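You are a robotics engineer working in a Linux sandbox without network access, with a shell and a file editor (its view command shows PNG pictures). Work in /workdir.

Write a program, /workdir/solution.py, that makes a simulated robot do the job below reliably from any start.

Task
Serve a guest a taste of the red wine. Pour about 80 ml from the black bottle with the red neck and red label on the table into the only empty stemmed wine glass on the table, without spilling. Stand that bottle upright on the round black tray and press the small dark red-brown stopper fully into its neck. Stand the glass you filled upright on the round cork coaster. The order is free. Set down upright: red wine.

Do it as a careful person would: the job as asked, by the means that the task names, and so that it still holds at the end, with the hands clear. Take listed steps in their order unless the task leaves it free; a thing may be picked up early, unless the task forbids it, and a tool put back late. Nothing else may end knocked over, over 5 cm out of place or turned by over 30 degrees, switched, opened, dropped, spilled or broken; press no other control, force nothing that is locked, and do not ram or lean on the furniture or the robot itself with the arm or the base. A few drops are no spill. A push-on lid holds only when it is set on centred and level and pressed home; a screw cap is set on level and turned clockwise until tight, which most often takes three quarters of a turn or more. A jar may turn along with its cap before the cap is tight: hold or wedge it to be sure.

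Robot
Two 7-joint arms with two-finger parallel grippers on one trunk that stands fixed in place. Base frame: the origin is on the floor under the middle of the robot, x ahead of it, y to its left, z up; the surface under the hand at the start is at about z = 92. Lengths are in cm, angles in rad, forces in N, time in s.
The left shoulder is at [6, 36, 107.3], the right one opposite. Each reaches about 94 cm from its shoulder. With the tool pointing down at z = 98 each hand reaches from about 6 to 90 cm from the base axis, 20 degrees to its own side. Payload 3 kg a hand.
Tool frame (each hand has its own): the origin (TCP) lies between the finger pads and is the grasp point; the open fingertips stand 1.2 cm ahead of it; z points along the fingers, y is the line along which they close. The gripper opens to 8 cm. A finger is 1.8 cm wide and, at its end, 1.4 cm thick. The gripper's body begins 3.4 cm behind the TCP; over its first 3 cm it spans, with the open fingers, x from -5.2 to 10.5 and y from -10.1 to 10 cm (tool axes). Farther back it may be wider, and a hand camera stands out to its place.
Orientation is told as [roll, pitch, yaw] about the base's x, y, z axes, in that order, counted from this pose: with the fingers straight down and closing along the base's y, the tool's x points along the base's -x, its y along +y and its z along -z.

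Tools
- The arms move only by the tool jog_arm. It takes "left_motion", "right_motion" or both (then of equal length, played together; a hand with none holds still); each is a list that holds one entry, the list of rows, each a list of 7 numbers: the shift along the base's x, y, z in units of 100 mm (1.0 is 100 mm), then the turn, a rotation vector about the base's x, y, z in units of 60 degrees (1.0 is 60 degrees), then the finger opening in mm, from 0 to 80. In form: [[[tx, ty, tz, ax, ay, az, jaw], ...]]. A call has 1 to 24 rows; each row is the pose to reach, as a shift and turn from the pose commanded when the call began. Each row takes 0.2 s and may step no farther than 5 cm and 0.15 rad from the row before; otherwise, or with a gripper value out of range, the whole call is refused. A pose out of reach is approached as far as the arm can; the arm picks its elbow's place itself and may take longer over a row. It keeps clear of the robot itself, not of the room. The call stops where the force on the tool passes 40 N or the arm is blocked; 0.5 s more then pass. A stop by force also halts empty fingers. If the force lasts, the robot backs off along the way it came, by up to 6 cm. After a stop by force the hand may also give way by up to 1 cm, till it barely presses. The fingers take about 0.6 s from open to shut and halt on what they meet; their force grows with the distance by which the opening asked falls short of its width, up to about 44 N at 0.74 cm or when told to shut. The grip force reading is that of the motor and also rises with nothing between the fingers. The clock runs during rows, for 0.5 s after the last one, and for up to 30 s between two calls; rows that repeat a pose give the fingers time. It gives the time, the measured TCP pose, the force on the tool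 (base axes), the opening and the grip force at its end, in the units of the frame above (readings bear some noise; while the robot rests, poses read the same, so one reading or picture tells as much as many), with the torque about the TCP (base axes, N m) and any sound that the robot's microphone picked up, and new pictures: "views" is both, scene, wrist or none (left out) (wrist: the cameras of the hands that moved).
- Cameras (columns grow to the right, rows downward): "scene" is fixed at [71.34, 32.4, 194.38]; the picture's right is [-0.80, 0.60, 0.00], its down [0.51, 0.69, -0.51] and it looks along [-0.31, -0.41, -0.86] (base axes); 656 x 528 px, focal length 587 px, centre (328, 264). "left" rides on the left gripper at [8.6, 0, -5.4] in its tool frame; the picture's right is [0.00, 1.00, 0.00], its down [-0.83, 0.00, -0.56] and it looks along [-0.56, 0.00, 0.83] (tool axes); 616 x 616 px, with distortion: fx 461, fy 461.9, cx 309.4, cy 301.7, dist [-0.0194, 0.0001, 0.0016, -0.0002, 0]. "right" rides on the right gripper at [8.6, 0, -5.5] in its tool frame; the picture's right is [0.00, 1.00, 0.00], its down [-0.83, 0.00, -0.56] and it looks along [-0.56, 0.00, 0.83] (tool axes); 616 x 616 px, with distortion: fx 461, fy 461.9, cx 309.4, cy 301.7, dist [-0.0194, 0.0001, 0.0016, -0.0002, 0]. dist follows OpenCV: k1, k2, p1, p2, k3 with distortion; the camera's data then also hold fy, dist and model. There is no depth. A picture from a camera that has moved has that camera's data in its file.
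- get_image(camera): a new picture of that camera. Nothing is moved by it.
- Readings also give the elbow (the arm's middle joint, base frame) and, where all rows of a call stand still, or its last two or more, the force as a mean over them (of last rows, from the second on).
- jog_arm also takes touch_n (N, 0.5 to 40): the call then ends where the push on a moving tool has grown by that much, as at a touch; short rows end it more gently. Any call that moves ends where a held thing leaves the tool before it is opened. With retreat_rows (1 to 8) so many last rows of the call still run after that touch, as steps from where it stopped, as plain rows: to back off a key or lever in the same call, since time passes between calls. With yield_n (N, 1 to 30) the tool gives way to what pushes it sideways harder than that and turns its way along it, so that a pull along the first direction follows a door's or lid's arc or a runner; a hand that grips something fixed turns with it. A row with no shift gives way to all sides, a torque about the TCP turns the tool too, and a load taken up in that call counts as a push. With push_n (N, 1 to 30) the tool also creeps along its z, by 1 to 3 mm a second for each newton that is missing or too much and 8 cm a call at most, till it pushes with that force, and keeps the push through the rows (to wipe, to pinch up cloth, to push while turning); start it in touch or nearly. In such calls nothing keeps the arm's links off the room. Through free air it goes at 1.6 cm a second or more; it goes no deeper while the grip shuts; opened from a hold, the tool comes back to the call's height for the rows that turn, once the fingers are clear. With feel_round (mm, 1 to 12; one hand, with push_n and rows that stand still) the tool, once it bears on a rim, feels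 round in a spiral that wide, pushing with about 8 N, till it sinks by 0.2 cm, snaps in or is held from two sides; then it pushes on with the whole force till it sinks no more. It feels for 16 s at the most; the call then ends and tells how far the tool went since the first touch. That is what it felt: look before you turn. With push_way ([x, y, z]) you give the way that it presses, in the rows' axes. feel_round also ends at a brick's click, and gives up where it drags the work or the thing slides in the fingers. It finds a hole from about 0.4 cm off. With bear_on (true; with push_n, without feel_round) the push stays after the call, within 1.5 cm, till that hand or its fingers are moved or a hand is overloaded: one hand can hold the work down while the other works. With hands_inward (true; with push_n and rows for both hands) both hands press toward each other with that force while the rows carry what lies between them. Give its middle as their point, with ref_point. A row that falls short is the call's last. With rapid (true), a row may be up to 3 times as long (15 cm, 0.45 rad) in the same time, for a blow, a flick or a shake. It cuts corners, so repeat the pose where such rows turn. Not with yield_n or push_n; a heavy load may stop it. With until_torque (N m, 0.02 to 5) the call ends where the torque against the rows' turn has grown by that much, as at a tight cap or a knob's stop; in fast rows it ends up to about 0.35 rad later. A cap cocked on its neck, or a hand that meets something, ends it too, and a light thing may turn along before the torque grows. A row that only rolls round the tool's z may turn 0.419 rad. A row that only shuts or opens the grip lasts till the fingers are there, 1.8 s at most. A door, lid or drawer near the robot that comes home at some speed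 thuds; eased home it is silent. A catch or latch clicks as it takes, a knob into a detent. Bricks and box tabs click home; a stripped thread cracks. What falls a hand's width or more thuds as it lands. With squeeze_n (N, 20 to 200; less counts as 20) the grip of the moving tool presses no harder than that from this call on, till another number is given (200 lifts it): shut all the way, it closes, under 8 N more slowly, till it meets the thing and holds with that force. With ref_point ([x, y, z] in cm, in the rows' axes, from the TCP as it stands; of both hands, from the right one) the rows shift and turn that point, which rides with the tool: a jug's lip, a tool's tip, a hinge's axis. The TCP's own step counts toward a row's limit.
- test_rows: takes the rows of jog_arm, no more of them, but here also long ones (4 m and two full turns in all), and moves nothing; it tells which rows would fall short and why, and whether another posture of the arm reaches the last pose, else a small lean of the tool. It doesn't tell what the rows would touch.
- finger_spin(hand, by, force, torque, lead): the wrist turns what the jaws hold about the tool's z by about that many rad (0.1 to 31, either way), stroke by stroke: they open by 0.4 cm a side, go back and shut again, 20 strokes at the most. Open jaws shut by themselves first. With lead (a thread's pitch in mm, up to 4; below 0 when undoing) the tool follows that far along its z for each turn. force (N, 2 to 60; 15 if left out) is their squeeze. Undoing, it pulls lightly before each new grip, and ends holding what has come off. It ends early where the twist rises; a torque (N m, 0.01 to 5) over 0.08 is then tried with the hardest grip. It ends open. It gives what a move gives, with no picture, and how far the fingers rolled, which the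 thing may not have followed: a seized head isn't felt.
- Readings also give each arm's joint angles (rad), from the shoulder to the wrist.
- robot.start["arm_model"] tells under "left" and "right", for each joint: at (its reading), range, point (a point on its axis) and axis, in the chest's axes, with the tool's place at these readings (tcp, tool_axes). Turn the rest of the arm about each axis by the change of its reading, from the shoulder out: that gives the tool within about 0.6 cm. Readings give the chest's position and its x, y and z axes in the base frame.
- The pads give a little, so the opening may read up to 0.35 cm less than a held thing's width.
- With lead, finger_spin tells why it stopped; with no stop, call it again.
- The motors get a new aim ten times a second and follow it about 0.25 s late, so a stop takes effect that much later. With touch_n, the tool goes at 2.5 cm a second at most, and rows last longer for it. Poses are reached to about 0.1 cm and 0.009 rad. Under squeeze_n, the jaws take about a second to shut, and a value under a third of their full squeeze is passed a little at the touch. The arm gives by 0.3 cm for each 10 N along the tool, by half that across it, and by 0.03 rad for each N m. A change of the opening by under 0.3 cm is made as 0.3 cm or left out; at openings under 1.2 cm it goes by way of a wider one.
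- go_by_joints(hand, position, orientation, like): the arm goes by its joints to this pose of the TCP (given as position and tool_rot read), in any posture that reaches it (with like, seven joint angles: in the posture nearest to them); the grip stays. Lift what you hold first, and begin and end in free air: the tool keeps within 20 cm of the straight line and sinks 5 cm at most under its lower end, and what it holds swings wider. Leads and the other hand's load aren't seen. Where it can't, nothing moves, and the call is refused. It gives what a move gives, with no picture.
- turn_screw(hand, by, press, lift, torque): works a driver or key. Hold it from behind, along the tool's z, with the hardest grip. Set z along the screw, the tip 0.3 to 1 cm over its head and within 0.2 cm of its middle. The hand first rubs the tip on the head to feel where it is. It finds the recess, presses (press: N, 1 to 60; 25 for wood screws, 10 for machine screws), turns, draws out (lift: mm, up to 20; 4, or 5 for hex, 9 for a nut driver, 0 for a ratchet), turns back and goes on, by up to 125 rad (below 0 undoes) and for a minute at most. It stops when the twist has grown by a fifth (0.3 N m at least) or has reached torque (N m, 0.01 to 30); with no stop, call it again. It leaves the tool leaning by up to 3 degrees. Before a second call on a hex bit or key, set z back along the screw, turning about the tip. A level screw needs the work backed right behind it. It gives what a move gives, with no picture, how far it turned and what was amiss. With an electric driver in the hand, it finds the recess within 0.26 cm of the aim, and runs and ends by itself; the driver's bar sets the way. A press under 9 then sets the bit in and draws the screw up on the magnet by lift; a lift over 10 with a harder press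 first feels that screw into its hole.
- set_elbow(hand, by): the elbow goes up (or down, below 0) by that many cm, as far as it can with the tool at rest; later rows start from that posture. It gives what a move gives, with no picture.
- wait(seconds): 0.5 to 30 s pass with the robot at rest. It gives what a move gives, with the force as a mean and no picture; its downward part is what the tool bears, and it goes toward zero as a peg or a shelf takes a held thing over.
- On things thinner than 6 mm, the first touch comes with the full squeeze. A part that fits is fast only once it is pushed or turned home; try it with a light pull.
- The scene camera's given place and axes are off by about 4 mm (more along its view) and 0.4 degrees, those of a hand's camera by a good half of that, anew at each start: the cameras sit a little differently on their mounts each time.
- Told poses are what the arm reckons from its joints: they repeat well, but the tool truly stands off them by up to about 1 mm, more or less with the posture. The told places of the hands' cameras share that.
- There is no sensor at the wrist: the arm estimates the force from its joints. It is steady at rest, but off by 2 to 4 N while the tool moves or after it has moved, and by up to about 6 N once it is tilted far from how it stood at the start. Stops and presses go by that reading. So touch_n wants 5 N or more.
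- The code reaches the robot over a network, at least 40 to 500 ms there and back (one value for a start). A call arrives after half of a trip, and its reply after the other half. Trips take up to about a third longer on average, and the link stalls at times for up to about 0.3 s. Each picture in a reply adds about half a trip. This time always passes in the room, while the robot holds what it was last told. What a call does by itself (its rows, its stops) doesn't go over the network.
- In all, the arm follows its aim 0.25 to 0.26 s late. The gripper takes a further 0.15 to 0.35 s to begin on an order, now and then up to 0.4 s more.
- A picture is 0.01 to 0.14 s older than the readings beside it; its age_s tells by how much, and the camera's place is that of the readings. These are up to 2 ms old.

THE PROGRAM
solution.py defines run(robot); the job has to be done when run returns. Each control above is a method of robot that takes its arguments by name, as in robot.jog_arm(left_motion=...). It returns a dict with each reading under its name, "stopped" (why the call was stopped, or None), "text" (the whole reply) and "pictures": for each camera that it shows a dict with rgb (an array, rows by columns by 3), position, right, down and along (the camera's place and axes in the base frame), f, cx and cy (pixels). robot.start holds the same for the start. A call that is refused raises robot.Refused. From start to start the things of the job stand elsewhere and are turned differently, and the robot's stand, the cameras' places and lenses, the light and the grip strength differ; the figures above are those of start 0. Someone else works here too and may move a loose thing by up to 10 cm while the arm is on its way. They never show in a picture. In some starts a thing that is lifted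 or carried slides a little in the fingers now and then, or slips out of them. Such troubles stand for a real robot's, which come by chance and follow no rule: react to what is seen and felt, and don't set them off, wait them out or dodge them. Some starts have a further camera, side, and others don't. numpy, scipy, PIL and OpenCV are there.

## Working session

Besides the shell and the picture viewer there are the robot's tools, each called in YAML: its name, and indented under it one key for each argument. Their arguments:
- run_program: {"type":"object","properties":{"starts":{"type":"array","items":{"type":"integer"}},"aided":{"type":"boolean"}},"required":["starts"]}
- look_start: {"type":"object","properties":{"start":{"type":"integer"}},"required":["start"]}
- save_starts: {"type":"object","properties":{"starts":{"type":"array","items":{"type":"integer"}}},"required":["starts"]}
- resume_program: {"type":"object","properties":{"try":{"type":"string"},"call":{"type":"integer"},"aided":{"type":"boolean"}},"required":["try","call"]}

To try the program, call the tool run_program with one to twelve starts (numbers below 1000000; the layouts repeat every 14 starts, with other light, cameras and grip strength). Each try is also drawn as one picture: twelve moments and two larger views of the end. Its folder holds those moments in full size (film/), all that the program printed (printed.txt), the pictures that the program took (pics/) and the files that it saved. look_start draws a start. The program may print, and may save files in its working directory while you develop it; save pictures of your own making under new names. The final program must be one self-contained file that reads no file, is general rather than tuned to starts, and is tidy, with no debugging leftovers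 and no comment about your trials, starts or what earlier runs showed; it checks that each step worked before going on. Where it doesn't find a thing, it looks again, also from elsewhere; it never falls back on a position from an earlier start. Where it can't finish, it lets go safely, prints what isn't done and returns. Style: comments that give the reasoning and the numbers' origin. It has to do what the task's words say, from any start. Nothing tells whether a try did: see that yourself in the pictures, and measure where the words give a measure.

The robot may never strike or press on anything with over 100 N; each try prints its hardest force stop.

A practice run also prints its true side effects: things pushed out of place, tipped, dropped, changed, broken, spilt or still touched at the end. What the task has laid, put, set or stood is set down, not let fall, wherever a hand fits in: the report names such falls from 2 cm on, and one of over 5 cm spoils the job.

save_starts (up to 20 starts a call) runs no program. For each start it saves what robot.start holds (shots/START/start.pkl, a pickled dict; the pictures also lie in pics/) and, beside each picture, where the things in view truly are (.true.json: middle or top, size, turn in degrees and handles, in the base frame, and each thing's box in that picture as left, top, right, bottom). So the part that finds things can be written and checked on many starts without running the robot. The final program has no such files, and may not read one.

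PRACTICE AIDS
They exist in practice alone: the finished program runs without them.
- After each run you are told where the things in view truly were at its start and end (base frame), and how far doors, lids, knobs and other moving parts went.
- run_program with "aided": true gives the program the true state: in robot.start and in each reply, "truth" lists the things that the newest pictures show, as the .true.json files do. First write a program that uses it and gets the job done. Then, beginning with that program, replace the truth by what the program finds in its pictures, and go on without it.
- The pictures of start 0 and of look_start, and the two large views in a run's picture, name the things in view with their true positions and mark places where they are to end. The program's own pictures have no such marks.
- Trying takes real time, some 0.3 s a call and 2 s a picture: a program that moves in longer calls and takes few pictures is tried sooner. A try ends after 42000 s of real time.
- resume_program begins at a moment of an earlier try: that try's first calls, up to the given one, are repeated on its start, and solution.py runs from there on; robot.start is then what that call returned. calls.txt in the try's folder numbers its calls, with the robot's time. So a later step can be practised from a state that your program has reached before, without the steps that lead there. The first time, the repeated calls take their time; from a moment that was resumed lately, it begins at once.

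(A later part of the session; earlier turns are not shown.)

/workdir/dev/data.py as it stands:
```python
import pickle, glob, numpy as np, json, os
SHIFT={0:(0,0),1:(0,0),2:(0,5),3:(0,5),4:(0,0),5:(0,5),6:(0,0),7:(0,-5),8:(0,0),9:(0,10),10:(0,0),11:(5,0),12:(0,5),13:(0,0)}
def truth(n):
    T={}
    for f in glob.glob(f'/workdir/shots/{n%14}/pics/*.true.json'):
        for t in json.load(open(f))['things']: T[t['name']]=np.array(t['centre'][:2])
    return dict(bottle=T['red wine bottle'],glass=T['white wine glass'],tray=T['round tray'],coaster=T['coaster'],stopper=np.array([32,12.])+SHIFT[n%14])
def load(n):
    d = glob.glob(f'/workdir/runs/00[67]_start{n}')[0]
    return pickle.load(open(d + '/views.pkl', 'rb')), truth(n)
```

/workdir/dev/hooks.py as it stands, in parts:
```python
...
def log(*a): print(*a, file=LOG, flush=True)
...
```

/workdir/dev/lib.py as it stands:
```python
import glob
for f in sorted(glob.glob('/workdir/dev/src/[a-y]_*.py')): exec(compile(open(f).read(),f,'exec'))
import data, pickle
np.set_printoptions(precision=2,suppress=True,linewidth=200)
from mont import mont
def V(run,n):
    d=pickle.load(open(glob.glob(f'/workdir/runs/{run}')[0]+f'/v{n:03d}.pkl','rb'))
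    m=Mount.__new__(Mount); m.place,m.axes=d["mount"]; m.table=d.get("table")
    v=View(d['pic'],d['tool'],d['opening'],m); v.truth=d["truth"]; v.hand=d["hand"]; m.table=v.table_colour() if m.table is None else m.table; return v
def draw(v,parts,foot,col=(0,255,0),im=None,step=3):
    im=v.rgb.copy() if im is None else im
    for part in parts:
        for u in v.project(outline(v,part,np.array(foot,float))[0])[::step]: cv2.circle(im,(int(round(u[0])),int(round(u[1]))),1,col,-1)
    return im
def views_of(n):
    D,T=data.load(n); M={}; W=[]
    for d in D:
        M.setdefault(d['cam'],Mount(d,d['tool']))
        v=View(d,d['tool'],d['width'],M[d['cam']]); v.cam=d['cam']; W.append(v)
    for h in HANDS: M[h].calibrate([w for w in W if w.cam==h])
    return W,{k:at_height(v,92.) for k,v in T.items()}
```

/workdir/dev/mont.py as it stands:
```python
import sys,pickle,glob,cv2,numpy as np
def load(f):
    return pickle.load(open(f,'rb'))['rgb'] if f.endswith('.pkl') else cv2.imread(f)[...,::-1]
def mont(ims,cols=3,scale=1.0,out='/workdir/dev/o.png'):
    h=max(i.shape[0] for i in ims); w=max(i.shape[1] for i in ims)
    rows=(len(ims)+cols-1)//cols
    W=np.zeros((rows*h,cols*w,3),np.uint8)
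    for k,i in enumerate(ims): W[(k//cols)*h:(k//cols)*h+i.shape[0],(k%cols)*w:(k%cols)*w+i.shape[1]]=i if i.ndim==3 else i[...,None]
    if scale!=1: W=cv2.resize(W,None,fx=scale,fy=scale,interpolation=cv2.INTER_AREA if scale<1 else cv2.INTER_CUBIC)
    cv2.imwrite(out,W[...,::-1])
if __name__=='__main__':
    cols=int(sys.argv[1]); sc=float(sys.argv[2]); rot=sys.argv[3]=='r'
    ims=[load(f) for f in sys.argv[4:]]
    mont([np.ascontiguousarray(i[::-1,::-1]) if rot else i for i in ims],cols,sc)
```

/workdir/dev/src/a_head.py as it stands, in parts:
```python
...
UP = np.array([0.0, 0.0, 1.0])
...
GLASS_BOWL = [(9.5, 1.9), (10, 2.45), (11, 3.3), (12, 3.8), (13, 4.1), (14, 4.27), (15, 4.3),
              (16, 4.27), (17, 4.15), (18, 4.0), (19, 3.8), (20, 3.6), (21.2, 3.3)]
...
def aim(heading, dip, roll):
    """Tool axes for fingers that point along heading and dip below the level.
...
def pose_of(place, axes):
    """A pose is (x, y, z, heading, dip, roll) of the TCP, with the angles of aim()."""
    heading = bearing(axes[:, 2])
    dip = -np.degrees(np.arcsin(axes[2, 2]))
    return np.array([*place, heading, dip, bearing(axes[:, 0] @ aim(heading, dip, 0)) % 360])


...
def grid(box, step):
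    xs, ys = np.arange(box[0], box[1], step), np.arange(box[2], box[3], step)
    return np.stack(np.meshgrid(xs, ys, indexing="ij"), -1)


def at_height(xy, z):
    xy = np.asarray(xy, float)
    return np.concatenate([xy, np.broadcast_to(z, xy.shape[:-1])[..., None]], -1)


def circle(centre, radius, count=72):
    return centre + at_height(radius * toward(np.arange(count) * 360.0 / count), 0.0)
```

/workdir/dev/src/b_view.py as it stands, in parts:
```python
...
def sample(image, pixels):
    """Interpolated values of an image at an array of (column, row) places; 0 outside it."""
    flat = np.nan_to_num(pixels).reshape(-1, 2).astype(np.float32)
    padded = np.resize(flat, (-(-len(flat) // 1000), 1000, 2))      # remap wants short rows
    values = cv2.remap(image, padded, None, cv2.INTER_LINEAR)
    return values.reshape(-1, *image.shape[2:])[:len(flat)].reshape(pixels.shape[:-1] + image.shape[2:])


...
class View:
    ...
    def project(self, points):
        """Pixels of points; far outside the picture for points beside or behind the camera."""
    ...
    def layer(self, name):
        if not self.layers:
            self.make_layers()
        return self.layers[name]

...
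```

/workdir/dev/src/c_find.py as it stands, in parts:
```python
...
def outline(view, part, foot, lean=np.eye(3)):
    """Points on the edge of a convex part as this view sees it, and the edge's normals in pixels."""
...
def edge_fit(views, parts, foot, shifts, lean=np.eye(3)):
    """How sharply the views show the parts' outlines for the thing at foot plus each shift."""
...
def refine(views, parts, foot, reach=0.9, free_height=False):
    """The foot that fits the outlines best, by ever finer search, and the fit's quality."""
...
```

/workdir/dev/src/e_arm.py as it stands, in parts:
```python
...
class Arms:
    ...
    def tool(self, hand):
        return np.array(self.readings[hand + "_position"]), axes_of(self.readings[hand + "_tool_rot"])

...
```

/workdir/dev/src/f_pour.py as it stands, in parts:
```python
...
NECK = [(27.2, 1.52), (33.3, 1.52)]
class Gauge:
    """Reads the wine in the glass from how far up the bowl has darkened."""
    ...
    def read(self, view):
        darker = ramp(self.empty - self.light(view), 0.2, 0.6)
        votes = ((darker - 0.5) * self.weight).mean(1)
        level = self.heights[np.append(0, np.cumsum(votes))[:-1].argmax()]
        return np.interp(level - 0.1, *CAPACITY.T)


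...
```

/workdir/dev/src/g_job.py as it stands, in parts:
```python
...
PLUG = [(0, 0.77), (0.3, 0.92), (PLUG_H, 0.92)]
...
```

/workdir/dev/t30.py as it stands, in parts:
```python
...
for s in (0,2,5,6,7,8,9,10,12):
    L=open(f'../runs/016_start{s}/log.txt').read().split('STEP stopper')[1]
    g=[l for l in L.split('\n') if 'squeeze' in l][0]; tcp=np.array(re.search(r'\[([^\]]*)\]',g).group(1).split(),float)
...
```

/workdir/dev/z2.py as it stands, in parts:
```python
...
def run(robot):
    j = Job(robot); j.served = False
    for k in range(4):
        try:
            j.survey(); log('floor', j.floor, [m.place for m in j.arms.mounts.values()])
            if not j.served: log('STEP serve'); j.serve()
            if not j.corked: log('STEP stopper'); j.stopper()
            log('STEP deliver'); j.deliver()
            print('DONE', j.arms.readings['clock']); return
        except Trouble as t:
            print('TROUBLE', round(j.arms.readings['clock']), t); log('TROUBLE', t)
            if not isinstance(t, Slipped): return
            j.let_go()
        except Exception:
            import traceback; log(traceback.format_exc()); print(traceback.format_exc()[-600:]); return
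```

View /workdir/dev/o.png

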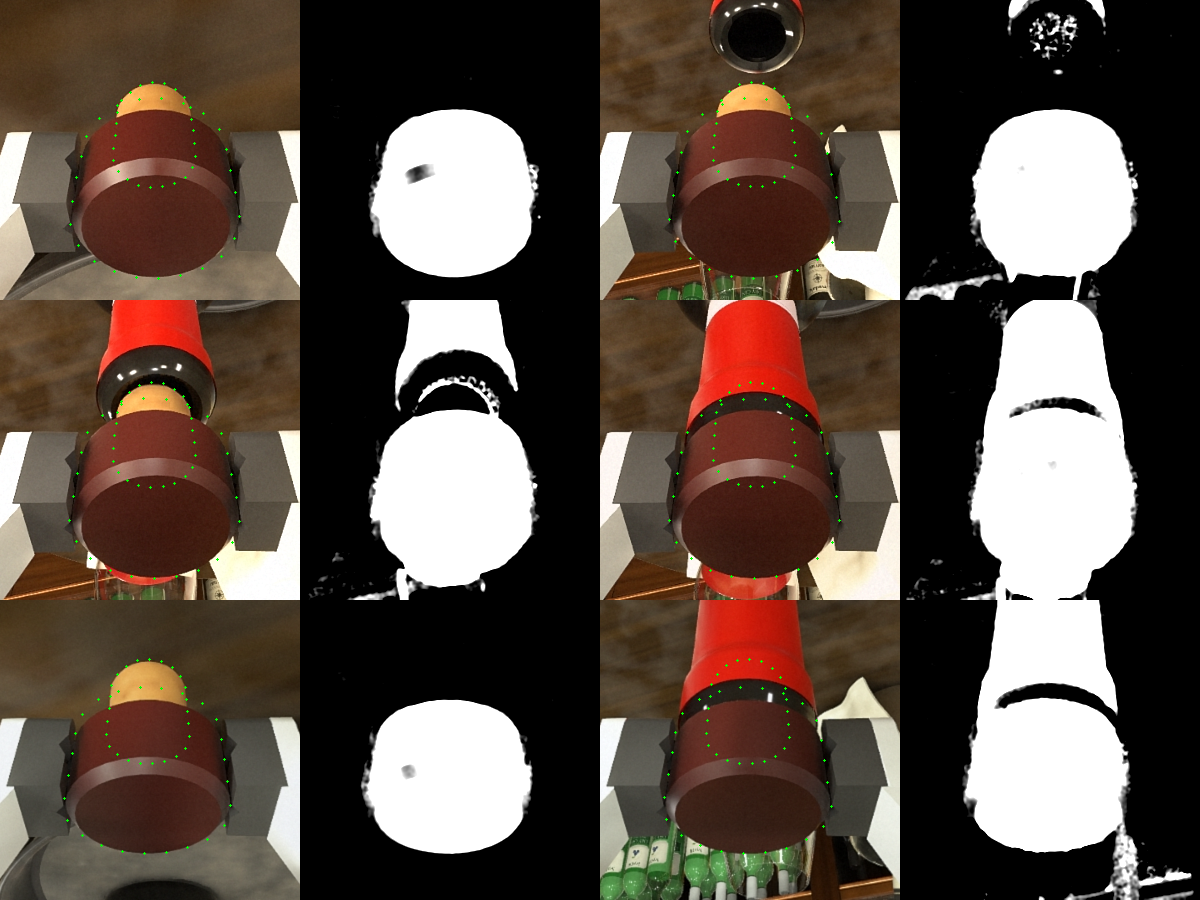

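```bash
cd /workdir/dev; cat > t32.py <<'E'
from lib import *
import re
W=[]
for s in (1,2,3,5,6,7,9,10,11,13):
    L=open(f'../runs/017_start{s}/log.txt').read()
    L=L[L.index('STEP stopper'):]
    n=int(re.search(r'v(\d+) sag',L).group(1)); v=V(f'017_start{s}',n); v.s=s; W.append(v)
    print(s,n,v.tool[0],pose_of(*v.tool)[3:],v.truth['stopper']-np.append(v.tool[0],0))
from scipy.optimize import minimize
def parts(p): return [[(p[0],p[1]),(p[2],p[3]),(3.4,p[4])],[(3.4,p[4])],[(p[2],p[3])]]
p=np.array([1.8,1.5,3.15,1.6,1.4]); feet=[v.tool[0]-2.8*UP for v in W]
for it in range(3):
    feet=[refine([v],parts(p),f,0.15)[0] for v,f in zip(W,feet)]
    for k in range(5):
        c=[(sum(edge_fit([v],parts(np.where(np.arange(5)==k,x,p)),f,np.zeros((1,3)))[0] for v,f in zip(W,feet)),x) for x in p[k]+np.arange(-.2,.21,.025)]
        p[k]=max(c)[1]
    print(p,max(c)[0]/len(W))
ims=[draw(v,parts(p)+[PLUG],f,step=4)[316:,158:458] for v,f in zip(W,feet)]
mont(ims[:8],4)
E
python3 t32.py
```

```text
1 36 [31.81 12.08 99.32] [-162.9    89.84  225.  ] [ 0.09  0.02 -2.72  0.  ]
2 35 [31.9  17.   99.29] [157.24  79.91 178.07] [ 0.1   0.   -2.79  1.  ]
3 35 [31.9  17.1  99.28] [156.56  80.08 178.36] [ 0.1  -0.1  -2.78  0.  ]
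5 36 [31.83 17.01 99.32] [159.52  79.8  181.27] [ 0.07 -0.01 -2.92  1.  ]
6 35 [31.8  12.09 99.21] [152.21  89.83 180.  ] [ 0.1  -0.09 -2.81  0.  ]
7 35 [31.84  7.01 99.33] [11.83 89.84 45.  ] [ 0.16 -0.01 -2.73  0.  ]
9 35 [31.92 22.02 99.3 ] [167.53  79.92 180.64] [ 0.08 -0.02 -2.8   0.  ]
10 35 [31.81 12.09 99.25] [152.67  89.89 180.  ] [ 0.19 -0.09 -2.85  0.  ]
11 35 [36.88 12.09 99.32] [141.63  80.09 179.34] [ 0.12 -0.09 -2.82  0.  ]
13 36 [31.87 12.2  99.29] [136.11  80.08 178.36] [ 0.13 -0.1  -2.89  0.  ]
[1.73 1.5  3.2  1.65 1.4 ] 0.5968692589198387
[1.73 1.52 3.22 1.65 1.4 ] 0.6090703024916406
[1.75 1.52 3.22 1.65 1.4 ] 0.6186520828022614
```

View /workdir/dev/o.png

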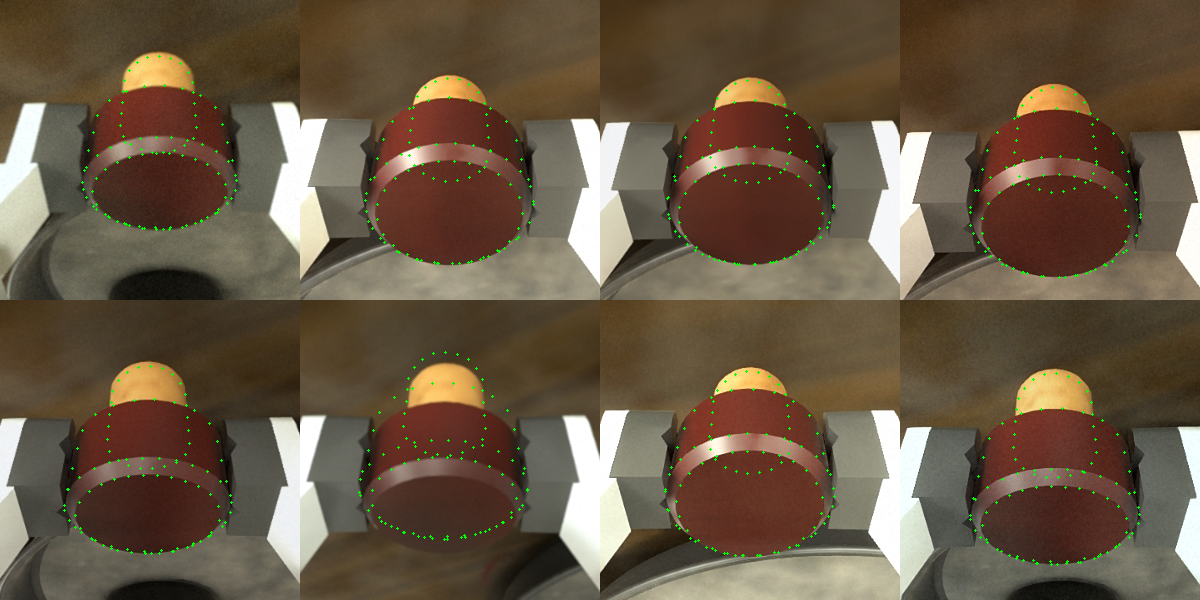

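```bash
cd /workdir/dev; cat > t32.py <<'E'
from lib import *
import re
HEAD=[(1.7,1.52),(3.2,1.65),(3.4,1.4)]
for s in (0,1,2,3,5,6,7,9,10,11,13):
    L=open(f'../runs/017_start{s}/log.txt').read()
    L=L[L.index('STEP stopper'):]; L=L[:L.index('STEP deliver')]
    o=f'{s}'
    for n in re.findall(r'v(\d+) (?:sag|plug)',L):
        v=V(f'017_start{s}',int(n))
        sags = np.arange(-2, 4.6, 0.07)
        aside = at_height(grid((-0.15, 0.2, -0.15, 0.2), 0.15).reshape(-1, 1, 2), 0.0)
        o+=' |'
        for parts in ([HEAD],[HEAD,[(3.4,1.4)]],[HEAD,[(3.4,1.4)],PLUG]):
            fit = edge_fit([v], parts, v.tool[0] - 2.8 * UP,(aside - sags[:, None] * UP).reshape(-1, 3)).reshape(-1,len(sags)).max(0)
            b=sags[fit.argmax()]; o+=f' {b:5.2f}({fit[np.abs(sags-b)>.6].max()/fit.max():.2f})'
    print(o)
E
python3 t32.py
```

```text
0 | -0.04(0.95) -0.11(0.42) -0.11(0.35) | -0.04(0.93) -0.11(0.46) -0.11(0.37) | -1.93(0.92) -0.11(0.59) -0.11(0.56) | -0.04(0.99) -0.11(0.72) -0.11(0.91)
1 | -0.04(0.76) -0.04(0.42) -0.11(0.38) | -0.04(0.94) -0.04(0.57) -0.11(0.62) | -0.04(0.95) -0.04(0.57) -0.04(0.72)
2 | -0.04(0.72) -0.04(0.49) -0.04(0.40) | -0.04(0.82) -0.04(0.67) -0.04(0.69) | -0.04(0.76) -0.04(0.50) -0.04(0.56)
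3 | -0.04(0.98) -0.04(0.57) -0.04(0.44) | -2.00(0.84) -0.04(0.69) -0.11(0.82) | -0.04(0.99) -0.04(0.58) -0.04(0.65) | -0.04(0.79) -0.04(0.52) -0.04(0.56)
5 |  0.03(0.95) -0.04(0.64) -0.11(0.48) | -1.86(0.96) -0.04(0.62) -0.11(0.72) | -0.04(0.98) -0.04(0.67) -0.11(0.70) | -1.86(0.99) -0.04(0.76) -0.04(0.69) | -0.04(0.82) -0.04(0.53) -0.04(0.62)
6 | -1.93(0.97) -0.04(0.68) -0.11(0.43) | -1.79(0.94) -0.11(0.90) -0.11(0.64) | -1.93(0.96) -0.04(0.59) -0.04(0.77)
7 | -1.65(0.76) -0.11(0.77) -0.18(0.61) | -2.00(0.98) -0.11(0.75) -0.18(0.70) |  4.51(0.98) -0.11(0.77) -0.11(0.80)
9 | -0.04(0.87) -0.04(0.57) -0.11(0.44) | -0.04(0.87) -0.04(0.53) -0.11(0.74) | -0.04(0.80) -0.04(0.47) -0.04(0.48)
10 | -0.04(0.92) -0.11(0.82) -0.11(0.46) | -0.46(0.93) -0.11(0.66) -0.11(0.57) | -2.00(0.96) -0.11(0.65) -0.11(0.77)
11 | -0.04(0.76) -0.04(0.51) -0.18(0.55) | -0.11(0.93) -0.11(0.58) -0.18(0.74) | -0.11(0.85) -0.11(0.53) -0.11(0.69)
13 |  0.10(0.73)  0.10(0.43) -0.04(0.44) |  0.10(0.80) -0.04(0.52) -0.04(0.67) |  0.10(0.84) -0.04(0.49) -0.04(0.59)
```

View /workdir/start0/pics/000_scene.png

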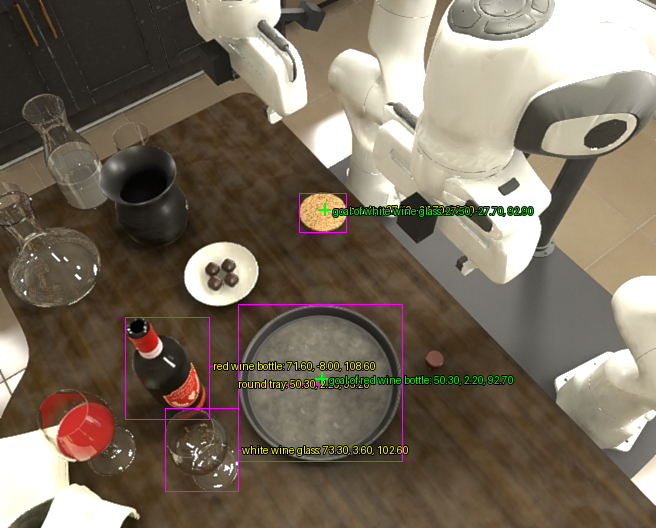

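```bash
cd /workdir; ls start0/pics shots/0 shots/0/pics; python3 -c "
import json,glob
d=json.load(open(glob.glob('shots/0/pics/*scene*.true.json')[0]))
for t in (d if isinstance(d,list) else d.items()): print(t)
" | cut -c1-330
```

```text
shots/0:
pics
start.pkl

shots/0/pics:
000_left.json
000_left.png
000_left.true.json
000_right.json
000_right.png
000_right.true.json
000_scene.json
000_scene.png
000_scene.true.json

start0/pics:
000_left.json
000_left.png
000_right.json
000_right.png
000_scene.json
000_scene.png
('time_s', 0.0)
('things', [{'name': 'red wine bottle', 'centre': [71.6, -8.0, 108.6], 'size': [7.6, 7.6, 33.3], 'yaw': -160.0, 'tilt': 0, 'foot_top_z': [92.0, 125.3], 'box': [125, 317, 209, 419]}, {'name': 'white wine glass', 'centre': [73.3, 3.6, 102.6], 'size': [8.6, 8.4, 21.2], 'yaw': -91.0, 'tilt': 0, 'foot_top_z': [92.0, 113.2], 'box': [1
```

```bash
cd /workdir/runs; ls 004_start6/pics | grep png | tr '\n' ' ' | cut -c1-1500; echo; python3 -c "
import pickle
L=pickle.load(open('004_start6/log.pkl','rb'))
print(len(L)); print(L[:3])"; sed -n 1,200p 004_start6/printed.txt | cut -c1-150 | head -100
```

```text
069_left.png 072_left.png 076_left.png 079_left.png 083_left.png 086_left.png 090_left.png 093_left.png 096_left.png 100_left.png 103_left.png 107_left.png 110_left.png 113_left.png 117_left.png 120_left.png 123_left.png 127_left.png 130_left.png 134_left.png 137_left.png 140_left.png 144_left.png 147_left.png 150_left.png 153_left.png 157_left.png 160_left.png 163_left.png 167_left.png 169_left.png 171_left.png 173_left.png 175_left.png 179_left.png 181_left.png 183_left.png 185_left.png 188_left.png 190_left.png 193_left.png 195_left.png 198_left.png 200_left.png 202_left.png 204_left.png 208_left.png 210_left.png 212_left.png 214_left.png 217_left.png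 219_left.png 221_left.png 224_left.png 227_left.png 229_left.png 231_left.png 233_left.png 236_left.png 238_left.png 241_left.png 243_left.png 246_left.png 248_left.png 250_left.png 252_left.png 255_left.png 258_left.png 260_left.png 262_left.png 265_left.png 267_left.png 269_left.png 271_left.png 274_left.png 277_left.png 279_left.png 281_left.png 285_left.png 287_left.png 288_scene.png 

80
[(90.8, 56.5, np.float64(0.0), [-0.82, 0.37, -8.12]), (93.3, 58.0, np.float64(0.0), [-1.4, 1.13, -8.82]), (95.9, 59.5, np.float64(0.0), [-0.71, 0.78, -6.64])]
move left t=84.0 to [ 45.3  20.1 114.8] err [-0.11  0.05 -0.02] 0.2deg q [ 0.36 -0.76  0.04  2.84  0.18  0.33 -0.19] F [ 3.4  0.4 -0.3] w 8.0
t 90.8 th 56.5 true 56.60 lv 0.00 F [-0.82, 0.37, -8.12] T [0.31, 0.24, -0.29] None
t 93.3 th 58.0 true 57.91 lv 0.00 F [-1.4, 1.13, -8.82] T [0.29, 0.15, -0.46] None
t 95.9 th 59.5 true 59.69 lv 0.00 F [-0.71, 0.78, -6.64] T [0.34, 0.37, -0.47] None
t 98.4 th 61.0 true 61.01 lv 0.00 F [-1.69, 1.29, -7.84] T [0.25, 0.2, -0.52] None
t 101.0 th 62.5 true 62.38 lv 0.00 F [-1.42, 0.2, -8.04] T [0.23, 0.21, -0.35] None
t 103.6 th 64.0 true 63.99 lv 0.00 F [-2.04, -0.36, -7.99] T [0.26, 0.33, -0.3] None
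t 106.2 th 65.5 true 65.48 lv 0.00 F [-1.63, -0.42, -8.19] T [0.33, 0.36, -0.24] None
t 108.8 th 67.0 true 67.20 lv 0.00 F [-2.16, -0.32, -7.06] T [0.29, 0.49, -0.31] None
t 111.3 th 68.5 true 68.28 lv 0.00 F [-1.2, 0.36, -8.61] T [0.35, 0.32, -0.3] None
t 113.8 th 70.0 true 69.89 lv 0.00 F [-1.1, -0.78, -8.19] T [0.32, 0.37, -0.26] None
t 116.5 th 71.5 true 71.78 lv 0.00 F [-0.23, 0.63, -8.03] T [0.33, 0.33, -0.3] None
t 119.0 th 73.0 true 72.98 lv 0.00 F [-0.9, 0.3, -7.88] T [0.29, 0.38, -0.34] None
t 121.6 th 74.5 true 74.53 lv 0.00 F [-0.72, 0.09, -7.99] T [0.21, 0.36, -0.28] None
t 124.2 th 76.0 true 75.91 lv 0.00 F [-0.72, 0.06, -6.6] T [0.22, 0.42, -0.33] None
t 127.0 th 77.5 true 77.51 lv 0.00 F [-0.82, -0.5, -7.44] T [0.22, 0.33, -0.31] None
t 129.5 th 79.0 true 79.00 lv 0.00 F [-0.41, -0.44, -7.09] T [0.16, 0.34, -0.31] None
t 132.0 th 80.5 true 80.49 lv 0.00 F [-1.64, -0.39, -7.12] T [0.18, 0.42, -0.33] None
t 134.7 th 82.0 true 82.09 lv 0.00 F [-0.11, -0.15, -7.21] T [0.18, 0.35, -0.31] None
t 137.2 th 83.5 true 83.41 lv 0.00 F [-1.12, 0.71, -8.22] T [0.1, 0.22, -0.23] None
t 139.8 th 85.0 true 84.79 lv 0.00 F [-0.41, 0.35, -8.54] T [0.18, 0.15, -0.21] None
t 142.4 th 86.5 true 86.79 lv 0.00 F [-0.57, 0.04, -7.77] T [0.22, 0.17, -0.29] None
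t 144.9 th 88.0 true 87.82 lv 0.00 F [-1.67, -0.01, -7.94] T [0.15, 0.14, -0.29] None
t 147.4 th 89.5 true 89.60 lv 0.00 F [-2.24, -0.47, -6.83] T [0.13, 0.22, -0.25] None
t 149.9 th 91.0 true 91.09 lv 0.00 F [-1.04, -1.03, -5.47] T [-0.02, 0.41, -0.28] None
t 152.5 th 92.5 true 92.52 lv 0.00 F [-2.31, -0.3, -5.75] T [0.07, 0.36, -0.35] None
t 155.1 th 94.0 true 94.01 lv 0.00 F [-1.48, -0.77, -5.67] T [-0.03, 0.34, -0.36] None
t 157.7 th 95.5 true 95.39 lv 0.00 F [-0.54, -0.76, -6.4] T [0.06, 0.23, -0.41] None
t 160.3 th 97.0 true 96.82 lv 0.00 F [-2.64, -0.77, -5.41] T [0.17, 0.19, -0.26] None
t 162.8 th 98.5 true 98.59 lv 0.00 F [-1.69, -0.71, -4.38] T [0.08, 0.24, -0.24] None
t 165.4 th 100.0 true 100.03 lv 0.00 F [-2.21, -0.44, -5.69] T [0.23, 0.11, -0.33] None
t 166.8 th 100.0 true 99.91 lv 0.00 F [-2.22, -0.44, -5.58] T [0.24, 0.11, -0.33] None
t 168.3 th 100.0 true 99.91 lv 0.00 F [-2.22, -0.42, -5.53] T [0.25, 0.12, -0.33] None
t 169.7 th 100.0 true 99.91 lv 0.00 F [-2.21, -0.42, -5.48] T [0.24, 0.12, -0.33] None
t 171.2 th 100.0 true 99.91 lv 0.00 F [-2.23, -0.43, -5.45] T [0.24, 0.11, -0.33] None
t 173.7 th 100.7 true 100.89 lv 0.00 F [-1.03, -0.49, -4.49] T [0.16, 0.28, -0.29] None
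t 175.1 th 100.7 true 100.89 lv 0.00 F [-0.99, -0.52, -4.41] T [0.16, 0.28, -0.28] None
t 176.6 th 100.7 true 100.89 lv 0.00 F [-0.97, -0.55, -4.37] T [0.16, 0.28, -0.27] None
t 178.0 th 100.7 true 100.89 lv 0.00 F [-0.97, -0.56, -4.35] T [0.16, 0.29, -0.27] None
t 180.3 th 101.4 true 101.29 lv 0.00 F [-0.96, -0.53, -4.57] T [0.18, 0.33, -0.25] None
t 181.8 th 101.4 true 101.29 lv 0.00 F [-0.93, -0.54, -4.59] T [0.18, 0.33, -0.25] None
t 183.3 th 101.4 true 101.29 lv 0.00 F [-0.89, -0.54, -4.58] T [0.18, 0.33, -0.25] None
t 184.7 th 101.4 true 101.29 lv 0.00 F [-0.89, -0.48, -4.58] T [0.18, 0.33, -0.25] None
t 187.1 th 102.1 true 102.38 lv 0.00 F [-1.83, -0.52, -4.07] T [0.18, 0.39, -0.26] None
t 188.6 th 102.1 true 102.38 lv 0.00 F [-1.83, -0.51, -4.03] T [0.18, 0.4, -0.28] None
t 190.0 th 102.1 true 102.38 lv 0.00 F [-1.85, -0.5, -4.02] T [0.18, 0.39, -0.27] None
t 191.5 th 102.1 true 102.38 lv 0.00 F [-1.86, -0.49, -4.0] T [0.18, 0.4, -0.27] None
t 193.8 th 102.8 true 102.38 lv 0.00 F [-1.63, -0.67, -3.88] T [0.21, 0.39, -0.26] None
t 195.3 th 102.8 true 102.38 lv 0.00 F [-1.61, -0.67, -3.85] T [0.21, 0.38, -0.27] None
t 196.8 th 102.8 true 102.38 lv 0.00 F [-1.62, -0.68, -3.9] T [0.21, 0.37, -0.26] None
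t 198.3 th 102.8 true 102.38 lv 0.00 F [-1.61, -0.67, -3.87] T [0.21, 0.38, -0.27] None
t 200.6 th 103.5 true 103.52 lv 0.00 F [-2.31, 0.44, -3.01] T [0.16, 0.4, -0.35] None
t 202.1 th 103.5 true 103.52 lv 0.00 F [-2.36, 0.43, -3.04] T [0.16, 0.39, -0.36] None
t 203.5 th 103.5 true 103.41 lv 0.00 F [-2.34, 0.42, -3.04] T [0.16, 0.39, -0.35] None
t 205.0 th 103.5 true 103.41 lv 0.00 F [-2.34, 0.42, -3.01] T [0.16, 0.39, -0.35] None
t 207.3 th 104.2 true 104.50 lv 0.00 F [-1.93, 0.33, -3.28] T [0.11, 0.3, -0.36] None
t 208.8 th 104.2 true 104.50 lv 0.00 F [-1.97, 0.29, -3.28] T [0.12, 0.29, -0.35] None
t 210.2 th 104.2 true 104.50 lv 0.00 F [-1.96, 0.3, -3.24] T [0.12, 0.3, -0.36] None
t 211.7 th 104.2 true 104.50 lv 0.00 F [-1.93, 0.31, -3.23] T [0.12, 0.3, -0.36] None
t 214.1 th 104.9 true 104.90 lv 0.00 F [-1.9, 0.3, -4.13] T [0.15, 0.2, -0.4] None
t 215.5 th 104.9 true 104.90 lv 0.00 F [-1.93, 0.29, -4.11] T [0.15, 0.19, -0.4] None
t 217.0 th 104.9 true 104.90 lv 0.00 F [-1.95, 0.31, -4.12] T [0.15, 0.18, -0.4] None
t 218.5 th 104.9 true 104.90 lv 0.00 F [-1.96, 0.31, -4.12] T [0.15, 0.18, -0.4] None
t 220.8 th 105.6 true 105.70 lv 0.00 F [-1.36, -0.22, -3.26] T [0.11, 0.23, -0.2] None
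t 222.3 th 105.6 true 105.70 lv 0.00 F [-1.34, -0.21, -3.3] T [0.12, 0.23, -0.19] None
t 223.7 th 105.6 true 105.70 lv 0.00 F [-1.32, -0.18, -3.32] T [0.11, 0.22, -0.2] None
t 225.2 th 105.6 true 105.70 lv 0.00 F [-1.32, -0.19, -3.33] T [0.12, 0.22, -0.2] None
t 227.5 th 106.3 true 106.10 lv 0.00 F [-0.86, -1.23, -3.49] T [0.03, 0.21, -0.1] None
t 229.0 th 106.3 true 106.10 lv 0.00 F [-0.86, -1.25, -3.46] T [0.04, 0.21, -0.09] None
t 230.4 th 106.3 true 106.10 lv 0.00 F [-0.86, -1.24, -3.47] T [0.04, 0.21, -0.09] None
t 231.9 th 106.3 true 106.10 lv 0.00 F [-0.91, -1.25, -3.49] T [0.04, 0.22, -0.09] None
t 234.2 th 107.0 true 107.02 lv 0.00 F [-1.3, -0.29, -3.65] T [0.11, 0.2, -0.24] None
t 235.7 th 107.0 true 107.02 lv 0.00 F [-1.27, -0.32, -3.65] T [0.11, 0.2, -0.25] None
t 237.2 th 107.0 true 107.02 lv 0.00 F [-1.26, -0.35, -3.68] T [0.11, 0.2, -0.24] None
t 238.6 th 107.0 true 107.02 lv 0.00 F [-1.28, -0.34, -3.73] T [0.11, 0.2, -0.25] None
t 241.0 th 107.7 true 107.59 lv 0.00 F [-1.45, -0.39, -3.72] T [0.13, 0.27, -0.27] None
t 242.4 th 107.7 true 107.59 lv 0.00 F [-1.45, -0.37, -3.7] T [0.13, 0.27, -0.28] None
t 243.9 th 107.7 true 107.59 lv 0.00 F [-1.48, -0.37, -3.67] T [0.13, 0.28, -0.28] None
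t 245.3 th 107.7 true 107.59 lv 0.00 F [-1.47, -0.39, -3.65] T [0.13, 0.28, -0.27] None
t 251.1 th 50.0 true 52.82 lv 0.00 F [-1.9, -0.66, -3.79] T [0.05, 0.15, -0.16] None
t 252.6 th 50.0 true 52.82 lv 0.00 F [-1.86, -0.67, -3.81] T [0.06, 0.15, -0.16] None
clock: 252.6
left_position: [45.17, 20.2, 114.8]
left_tool_rot: [0.002, -0.735, -0.443]
left_wrist_force: [2.2, 1.4, 0.3]
left_mean force: [2.22, 1.48, 0.35]
left_ft_torque: [-0.54, 0.19, -0.04]
left_grip_width: 8.0
left_grasp_force: 0.1
left_joint angles: [0.36, -0.756, 0.037, 2.838, 0.175, 0.328, -0.19]
left_elbow: [-8.78, 41.2, 135.91]
right_position: [54.65, -2.12, 107.04]
right_tool_rot: [1.566, 0.649, -1.574]
right_wrist_force: [-1.8, -0.7, -3.9]
right_mean force: [-1.86, -0.67, -3.81]
right_ft_torque: [0.06, 0.15, -0.16]
right_grip_width: 7.32
right_grasp_force: 38.8
right_joint angles: [0.3, 0.04, 0.511, 2.405, -2.204, 1.119, -1.482]
right_elbow: [12.89, -29.59, 138.6]
```

```bash
cd /workdir/runs/004_start6/pics; python3 ../../../dev/mont.py 4 0.55 r 130_left.png 134_left.png 137_left.png 140_left.png 144_left.png 147_left.png 150_left.png 153_left.png 157_left.png 160_left.png 167_left.png 287_left.png
```

```text
(no output)
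```

View /workdir/dev/o.png

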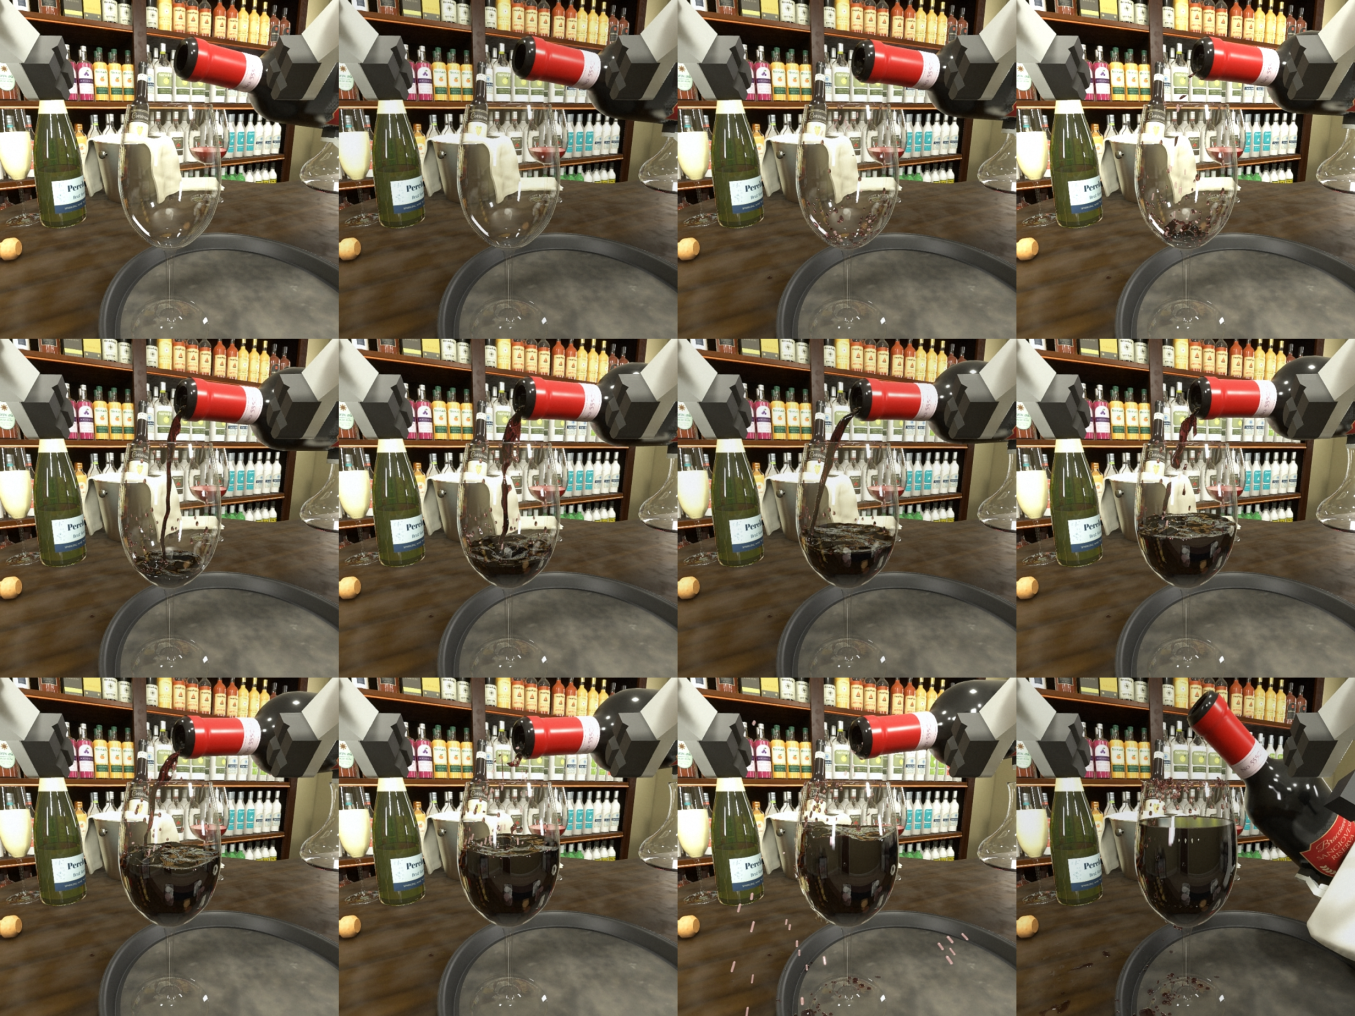

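```bash
cd /workdir/dev; cat > t32.py <<'E'
from lib import *
import re
ims=[]
for s in (0,1,2,3,4,5,6,7,9,10,11,13):
    L=open(f'../runs/017_start{s}/log.txt').read()
    n=int(re.search(r'v(\d+) mouth',L).group(1)); v=V(f'017_start{s}',n)
    g=Gauge(v,v.truth['glass'][:3]); im=v.rgb.copy()
    for h in (10,12.4,14):
        for u in v.project(circle(v.truth['glass'][:3]+h*UP,np.interp(h,*np.transpose(GLASS_BOWL)),24)): cv2.circle(im,(int(u[0]),int(u[1])),1,(0,255,0),-1)
    print(s,n,g.weight[:90].mean().round(2),g.weight[60:80].mean().round(2),pose_of(*v.tool),v.mount.table)
    ims.append(np.ascontiguousarray(im[200:540,140:480][::-1,::-1]))
mont(ims,4)
E
python3 t32.py
```

```text
0 45 0.98 1.0 [ 45.42  26.03 108.79 -69.69  36.31   0.13] [4.12 0.2  0.32]
1 29 1.0 1.0 [ 45.66  30.01 108.78 -59.04  35.97   0.08] [4.31 0.17 0.36]
2 28 1.0 1.0 [ 43.76  34.79 109.06 -55.54  36.03   0.29] [4.34 0.2  0.34]
3 28 0.99 0.99 [ 43.84  35.27 109.13 -55.81  35.91 360.  ] [4.18 0.21 0.36]
4 28 1.0 1.0 [ 44.7   36.62 109.16 -62.38  36.03 359.87] [4.16 0.22 0.36]
5 29 1.0 1.0 [ 43.75  35.21 109.25 -55.32  36.49   0.08] [4.26 0.27 0.37]
6 28 0.99 1.0 [ 44.84  30.71 108.99 -58.9   36.08   0.17] [4.18 0.19 0.32]
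7 28 1.0 1.0 [ 53.52  29.49 108.95 -55.98  36.03 360.  ] [4.22 0.17 0.32]
9 28 0.99 0.99 [ 44.53  41.73 108.91 -52.31  36.08   0.  ] [4.3  0.18 0.36]
10 28 1.0 1.0 [ 45.13  30.88 109.08 -59.19  35.91   0.  ] [4.23 0.15 0.31]
11 28 1.0 1.0 [ 50.05  32.65 109.33 -59.96  35.97   0.08] [4.17 0.26 0.37]
13 29 0.99 0.99 [ 45.3   30.04 109.01 -58.93  36.31   0.08] [4.2  0.22 0.33]
```

View /workdir/dev/o.png

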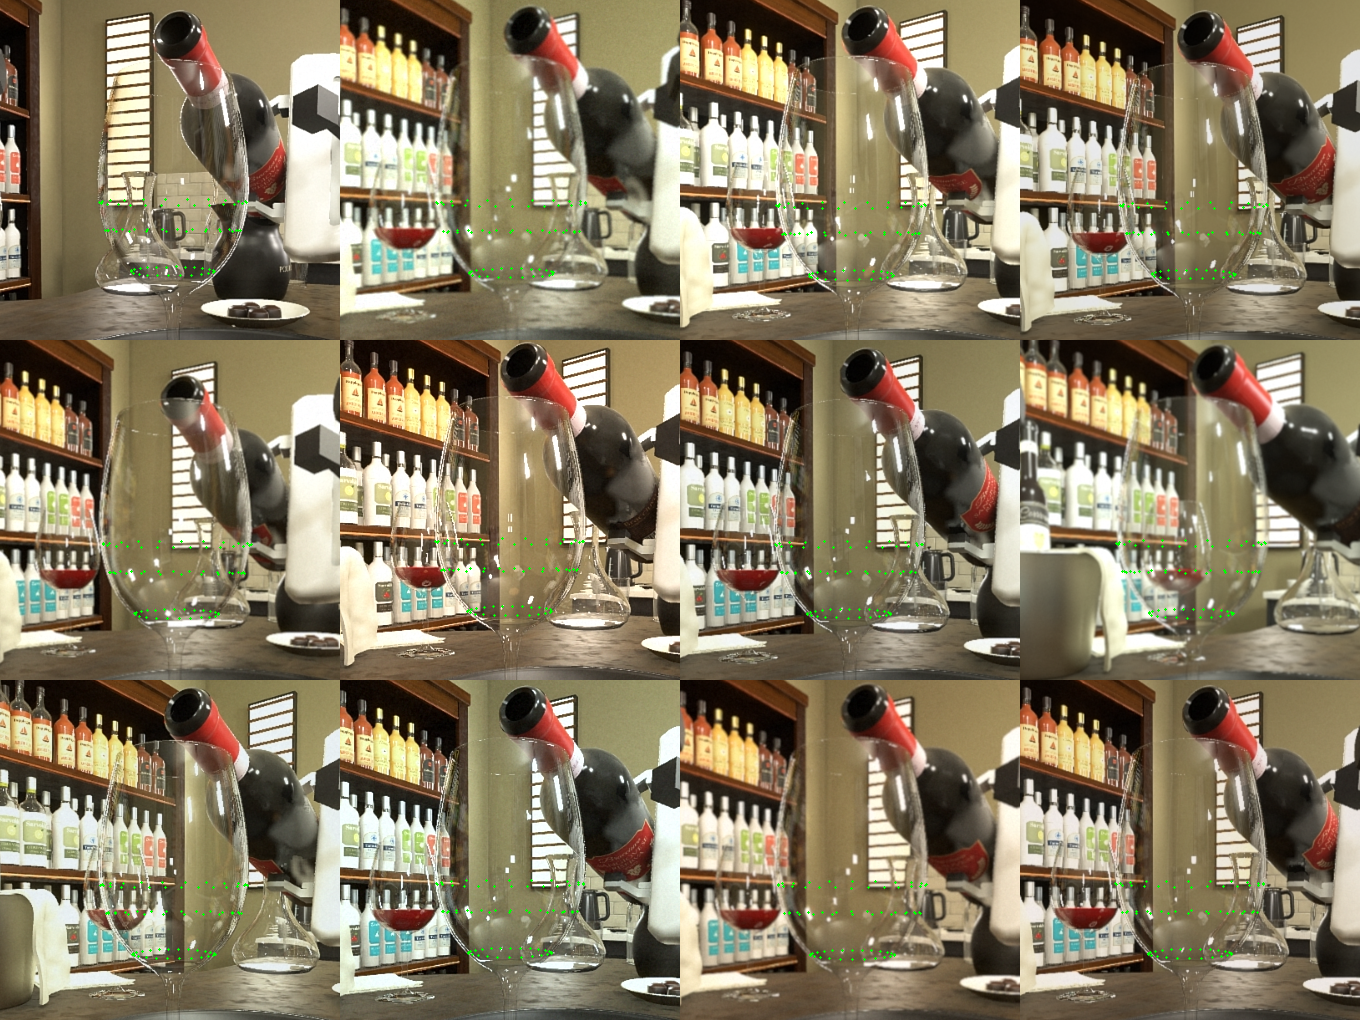

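```bash
cd /workdir/dev; cat > t32.py <<'E'
from lib import *
import re
ims=[]
for s in (0,1,2,3,4,5,6,7,9,10,11,13):
    L=open(f'../runs/017_start{s}/log.txt').read()
    n=int(re.search(r'v(\d+) mouth',L).group(1)); v=V(f'017_start{s}',n)
    pre=L[:L.index(f'v{n:03d} mouth')].strip().split('\n')[-1]
    tcp=np.array(re.search(r'r \[([^\]]*)\]',pre).group(1).split(),float)
    head=pose_of(*v.tool)[3]+60; 
    m=re.findall(r'swing2 r ok \[([^\]]*)\]',L[:L.index(f'v{n:03d} mouth')])[-1].split(); head=float(m[3])
    axes=aim(head,0,105); lean=axes[:,[1,2,0]]
    t=v.truth['bottle']; ax=axes[:,0]
    cz=t[2]+16.65*ax[2]+3.75*np.sin(np.radians(75))
    centre=np.array([t[0],t[1],cz]); mouth=centre+16.65*ax
    rel=(mouth-tcp)@axes
    foot=tcp+axes@np.array([20.7,0,.5])-33.3*ax
    sl=np.arange(-4.5,1.5,.1); side=grid((-.3,.31,-.45,.46),.15).reshape(-1,1,2)
    shifts=(sl[:,None]*ax+side@axes[:,1:].T).reshape(-1,3)
    foil = foot + np.linspace(27.8, 31.8, 9)[:, None] * ax
    red = sample(v.layer("red"), v.project(foil + shifts[:, None])).mean(1)
    o=''
    for parts in ([NECK,NECK[1:]],[NECK,[(33.3,.95)]],[[(27.2,1.52),(32.85,1.6),(33.35,1.35)],[(33.3,.95)],[(32.6,1.62)]]):
        sc=red*edge_fit([v],parts,foot,shifts,lean); b=shifts[sc.argmax()]@axes; o+=f' | {b} {sc.max():.2f}'
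    print(s,'true',rel-[20.7,0,.5],'vs glass',((mouth-v.truth['glass'][:3])@aim(head,0,180))[[1,2,0]],o)
    im=v.rgb.copy()
    for part in parts:
        for u in v.project(outline(v,part,foot+shifts[sc.argmax()],lean)[0])[::4]: cv2.circle(im,(int(round(u[0])),int(round(u[1]))),0,(0,255,0),-1)
    ims.append(cv2.resize(np.ascontiguousarray(im[400:560,220:380][::-1,::-1]),None,fx=2,fy=2))
mont(ims,4)
E
python3 t32.py
```

```text
0 true [-0.63 -1.49  0.23] vs glass [ 1.22  0.29 23.04]  | [-0.2  -0.15 -0.45] 0.18 | [-0.2  -0.   -0.45] 0.20 | [ 0.3  -0.15 -0.45] 0.18
1 true [-0.47 -1.39 -0.16] vs glass [ 1.32 -0.07 23.04]  | [-0.7   0.3  -0.45] 0.20 | [ 0.1  -0.   -0.45] 0.21 | [-0.1   0.3  -0.45] 0.21
2 true [-0.26 -0.83 -0.13] vs glass [ 1.37  0.05 23.64]  | [-0.5   0.3  -0.45] 0.19 | [-0.1  0.3 -0.3] 0.20 | [ 0.2   0.3  -0.45] 0.19
3 true [-0.38 -1.47 -0.01] vs glass [ 0.77  0.05 22.94]  | [-0.4   0.15 -0.3 ] 0.22 | [ 0.1  -0.15 -0.  ] 0.23 | [ 0.3  -0.3  -0.15] 0.23
4 true [-2.72 -1.18  0.05] vs glass [ 3.33  0.27 22.74]  | [-2.  -0.  -0.3] 0.16 | [-2.1  0.3 -0. ] 0.15 | [-1.2 -0.3 -0.3] 0.15
5 true [-0.31 -1.58 -0.11] vs glass [ 1.06 -0.11 22.94]  | [-0.2  -0.15 -0.45] 0.24 | [-0.3  0.3 -0. ] 0.28 | [-0.1   0.15 -0.15] 0.25
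6 true [-0.22 -0.66  0.08] vs glass [ 1.12 -0.09 23.84]  | [-0.4   0.3  -0.45] 0.23 | [ 0.2   0.15 -0.3 ] 0.25 | [ 0.4   0.   -0.45] 0.24
7 true [-0.35 -1.5  -0.28] vs glass [ 1.17 -0.15 23.04]  | [-0.7   0.15 -0.45] 0.48 | [-0.3   0.15 -0.3 ] 0.47 | [-0.4   0.3  -0.15] 0.45
9 true [-0.45 -1.49 -0.26] vs glass [ 1.03 -0.2  23.04]  | [-0.8  0.3 -0.3] 0.28 | [-0.5  0.3 -0. ] 0.30 | [-0.    0.3  -0.45] 0.27
10 true [-0.34 -1.33 -0.08] vs glass [ 1.02 -0.03 23.24]  | [-0.8   0.3  -0.15] 0.22 | [-0.3   0.15 -0.  ] 0.24 | [-0.   0.3 -0.3] 0.23
11 true [-0.   -0.19 -0.15] vs glass [ 1.12  0.02 24.44]  | [-0.5   0.3  -0.45] 0.24 | [-0.1   0.3  -0.15] 0.28 | [-0.1   0.3  -0.15] 0.26
13 true [-0.23 -0.59 -0.15] vs glass [ 1.22 -0.11 23.94]  | [-0.7   0.3  -0.45] 0.25 | [-0.1   0.15 -0.3 ] 0.26 | [-0.1   0.15 -0.3 ] 0.25
```

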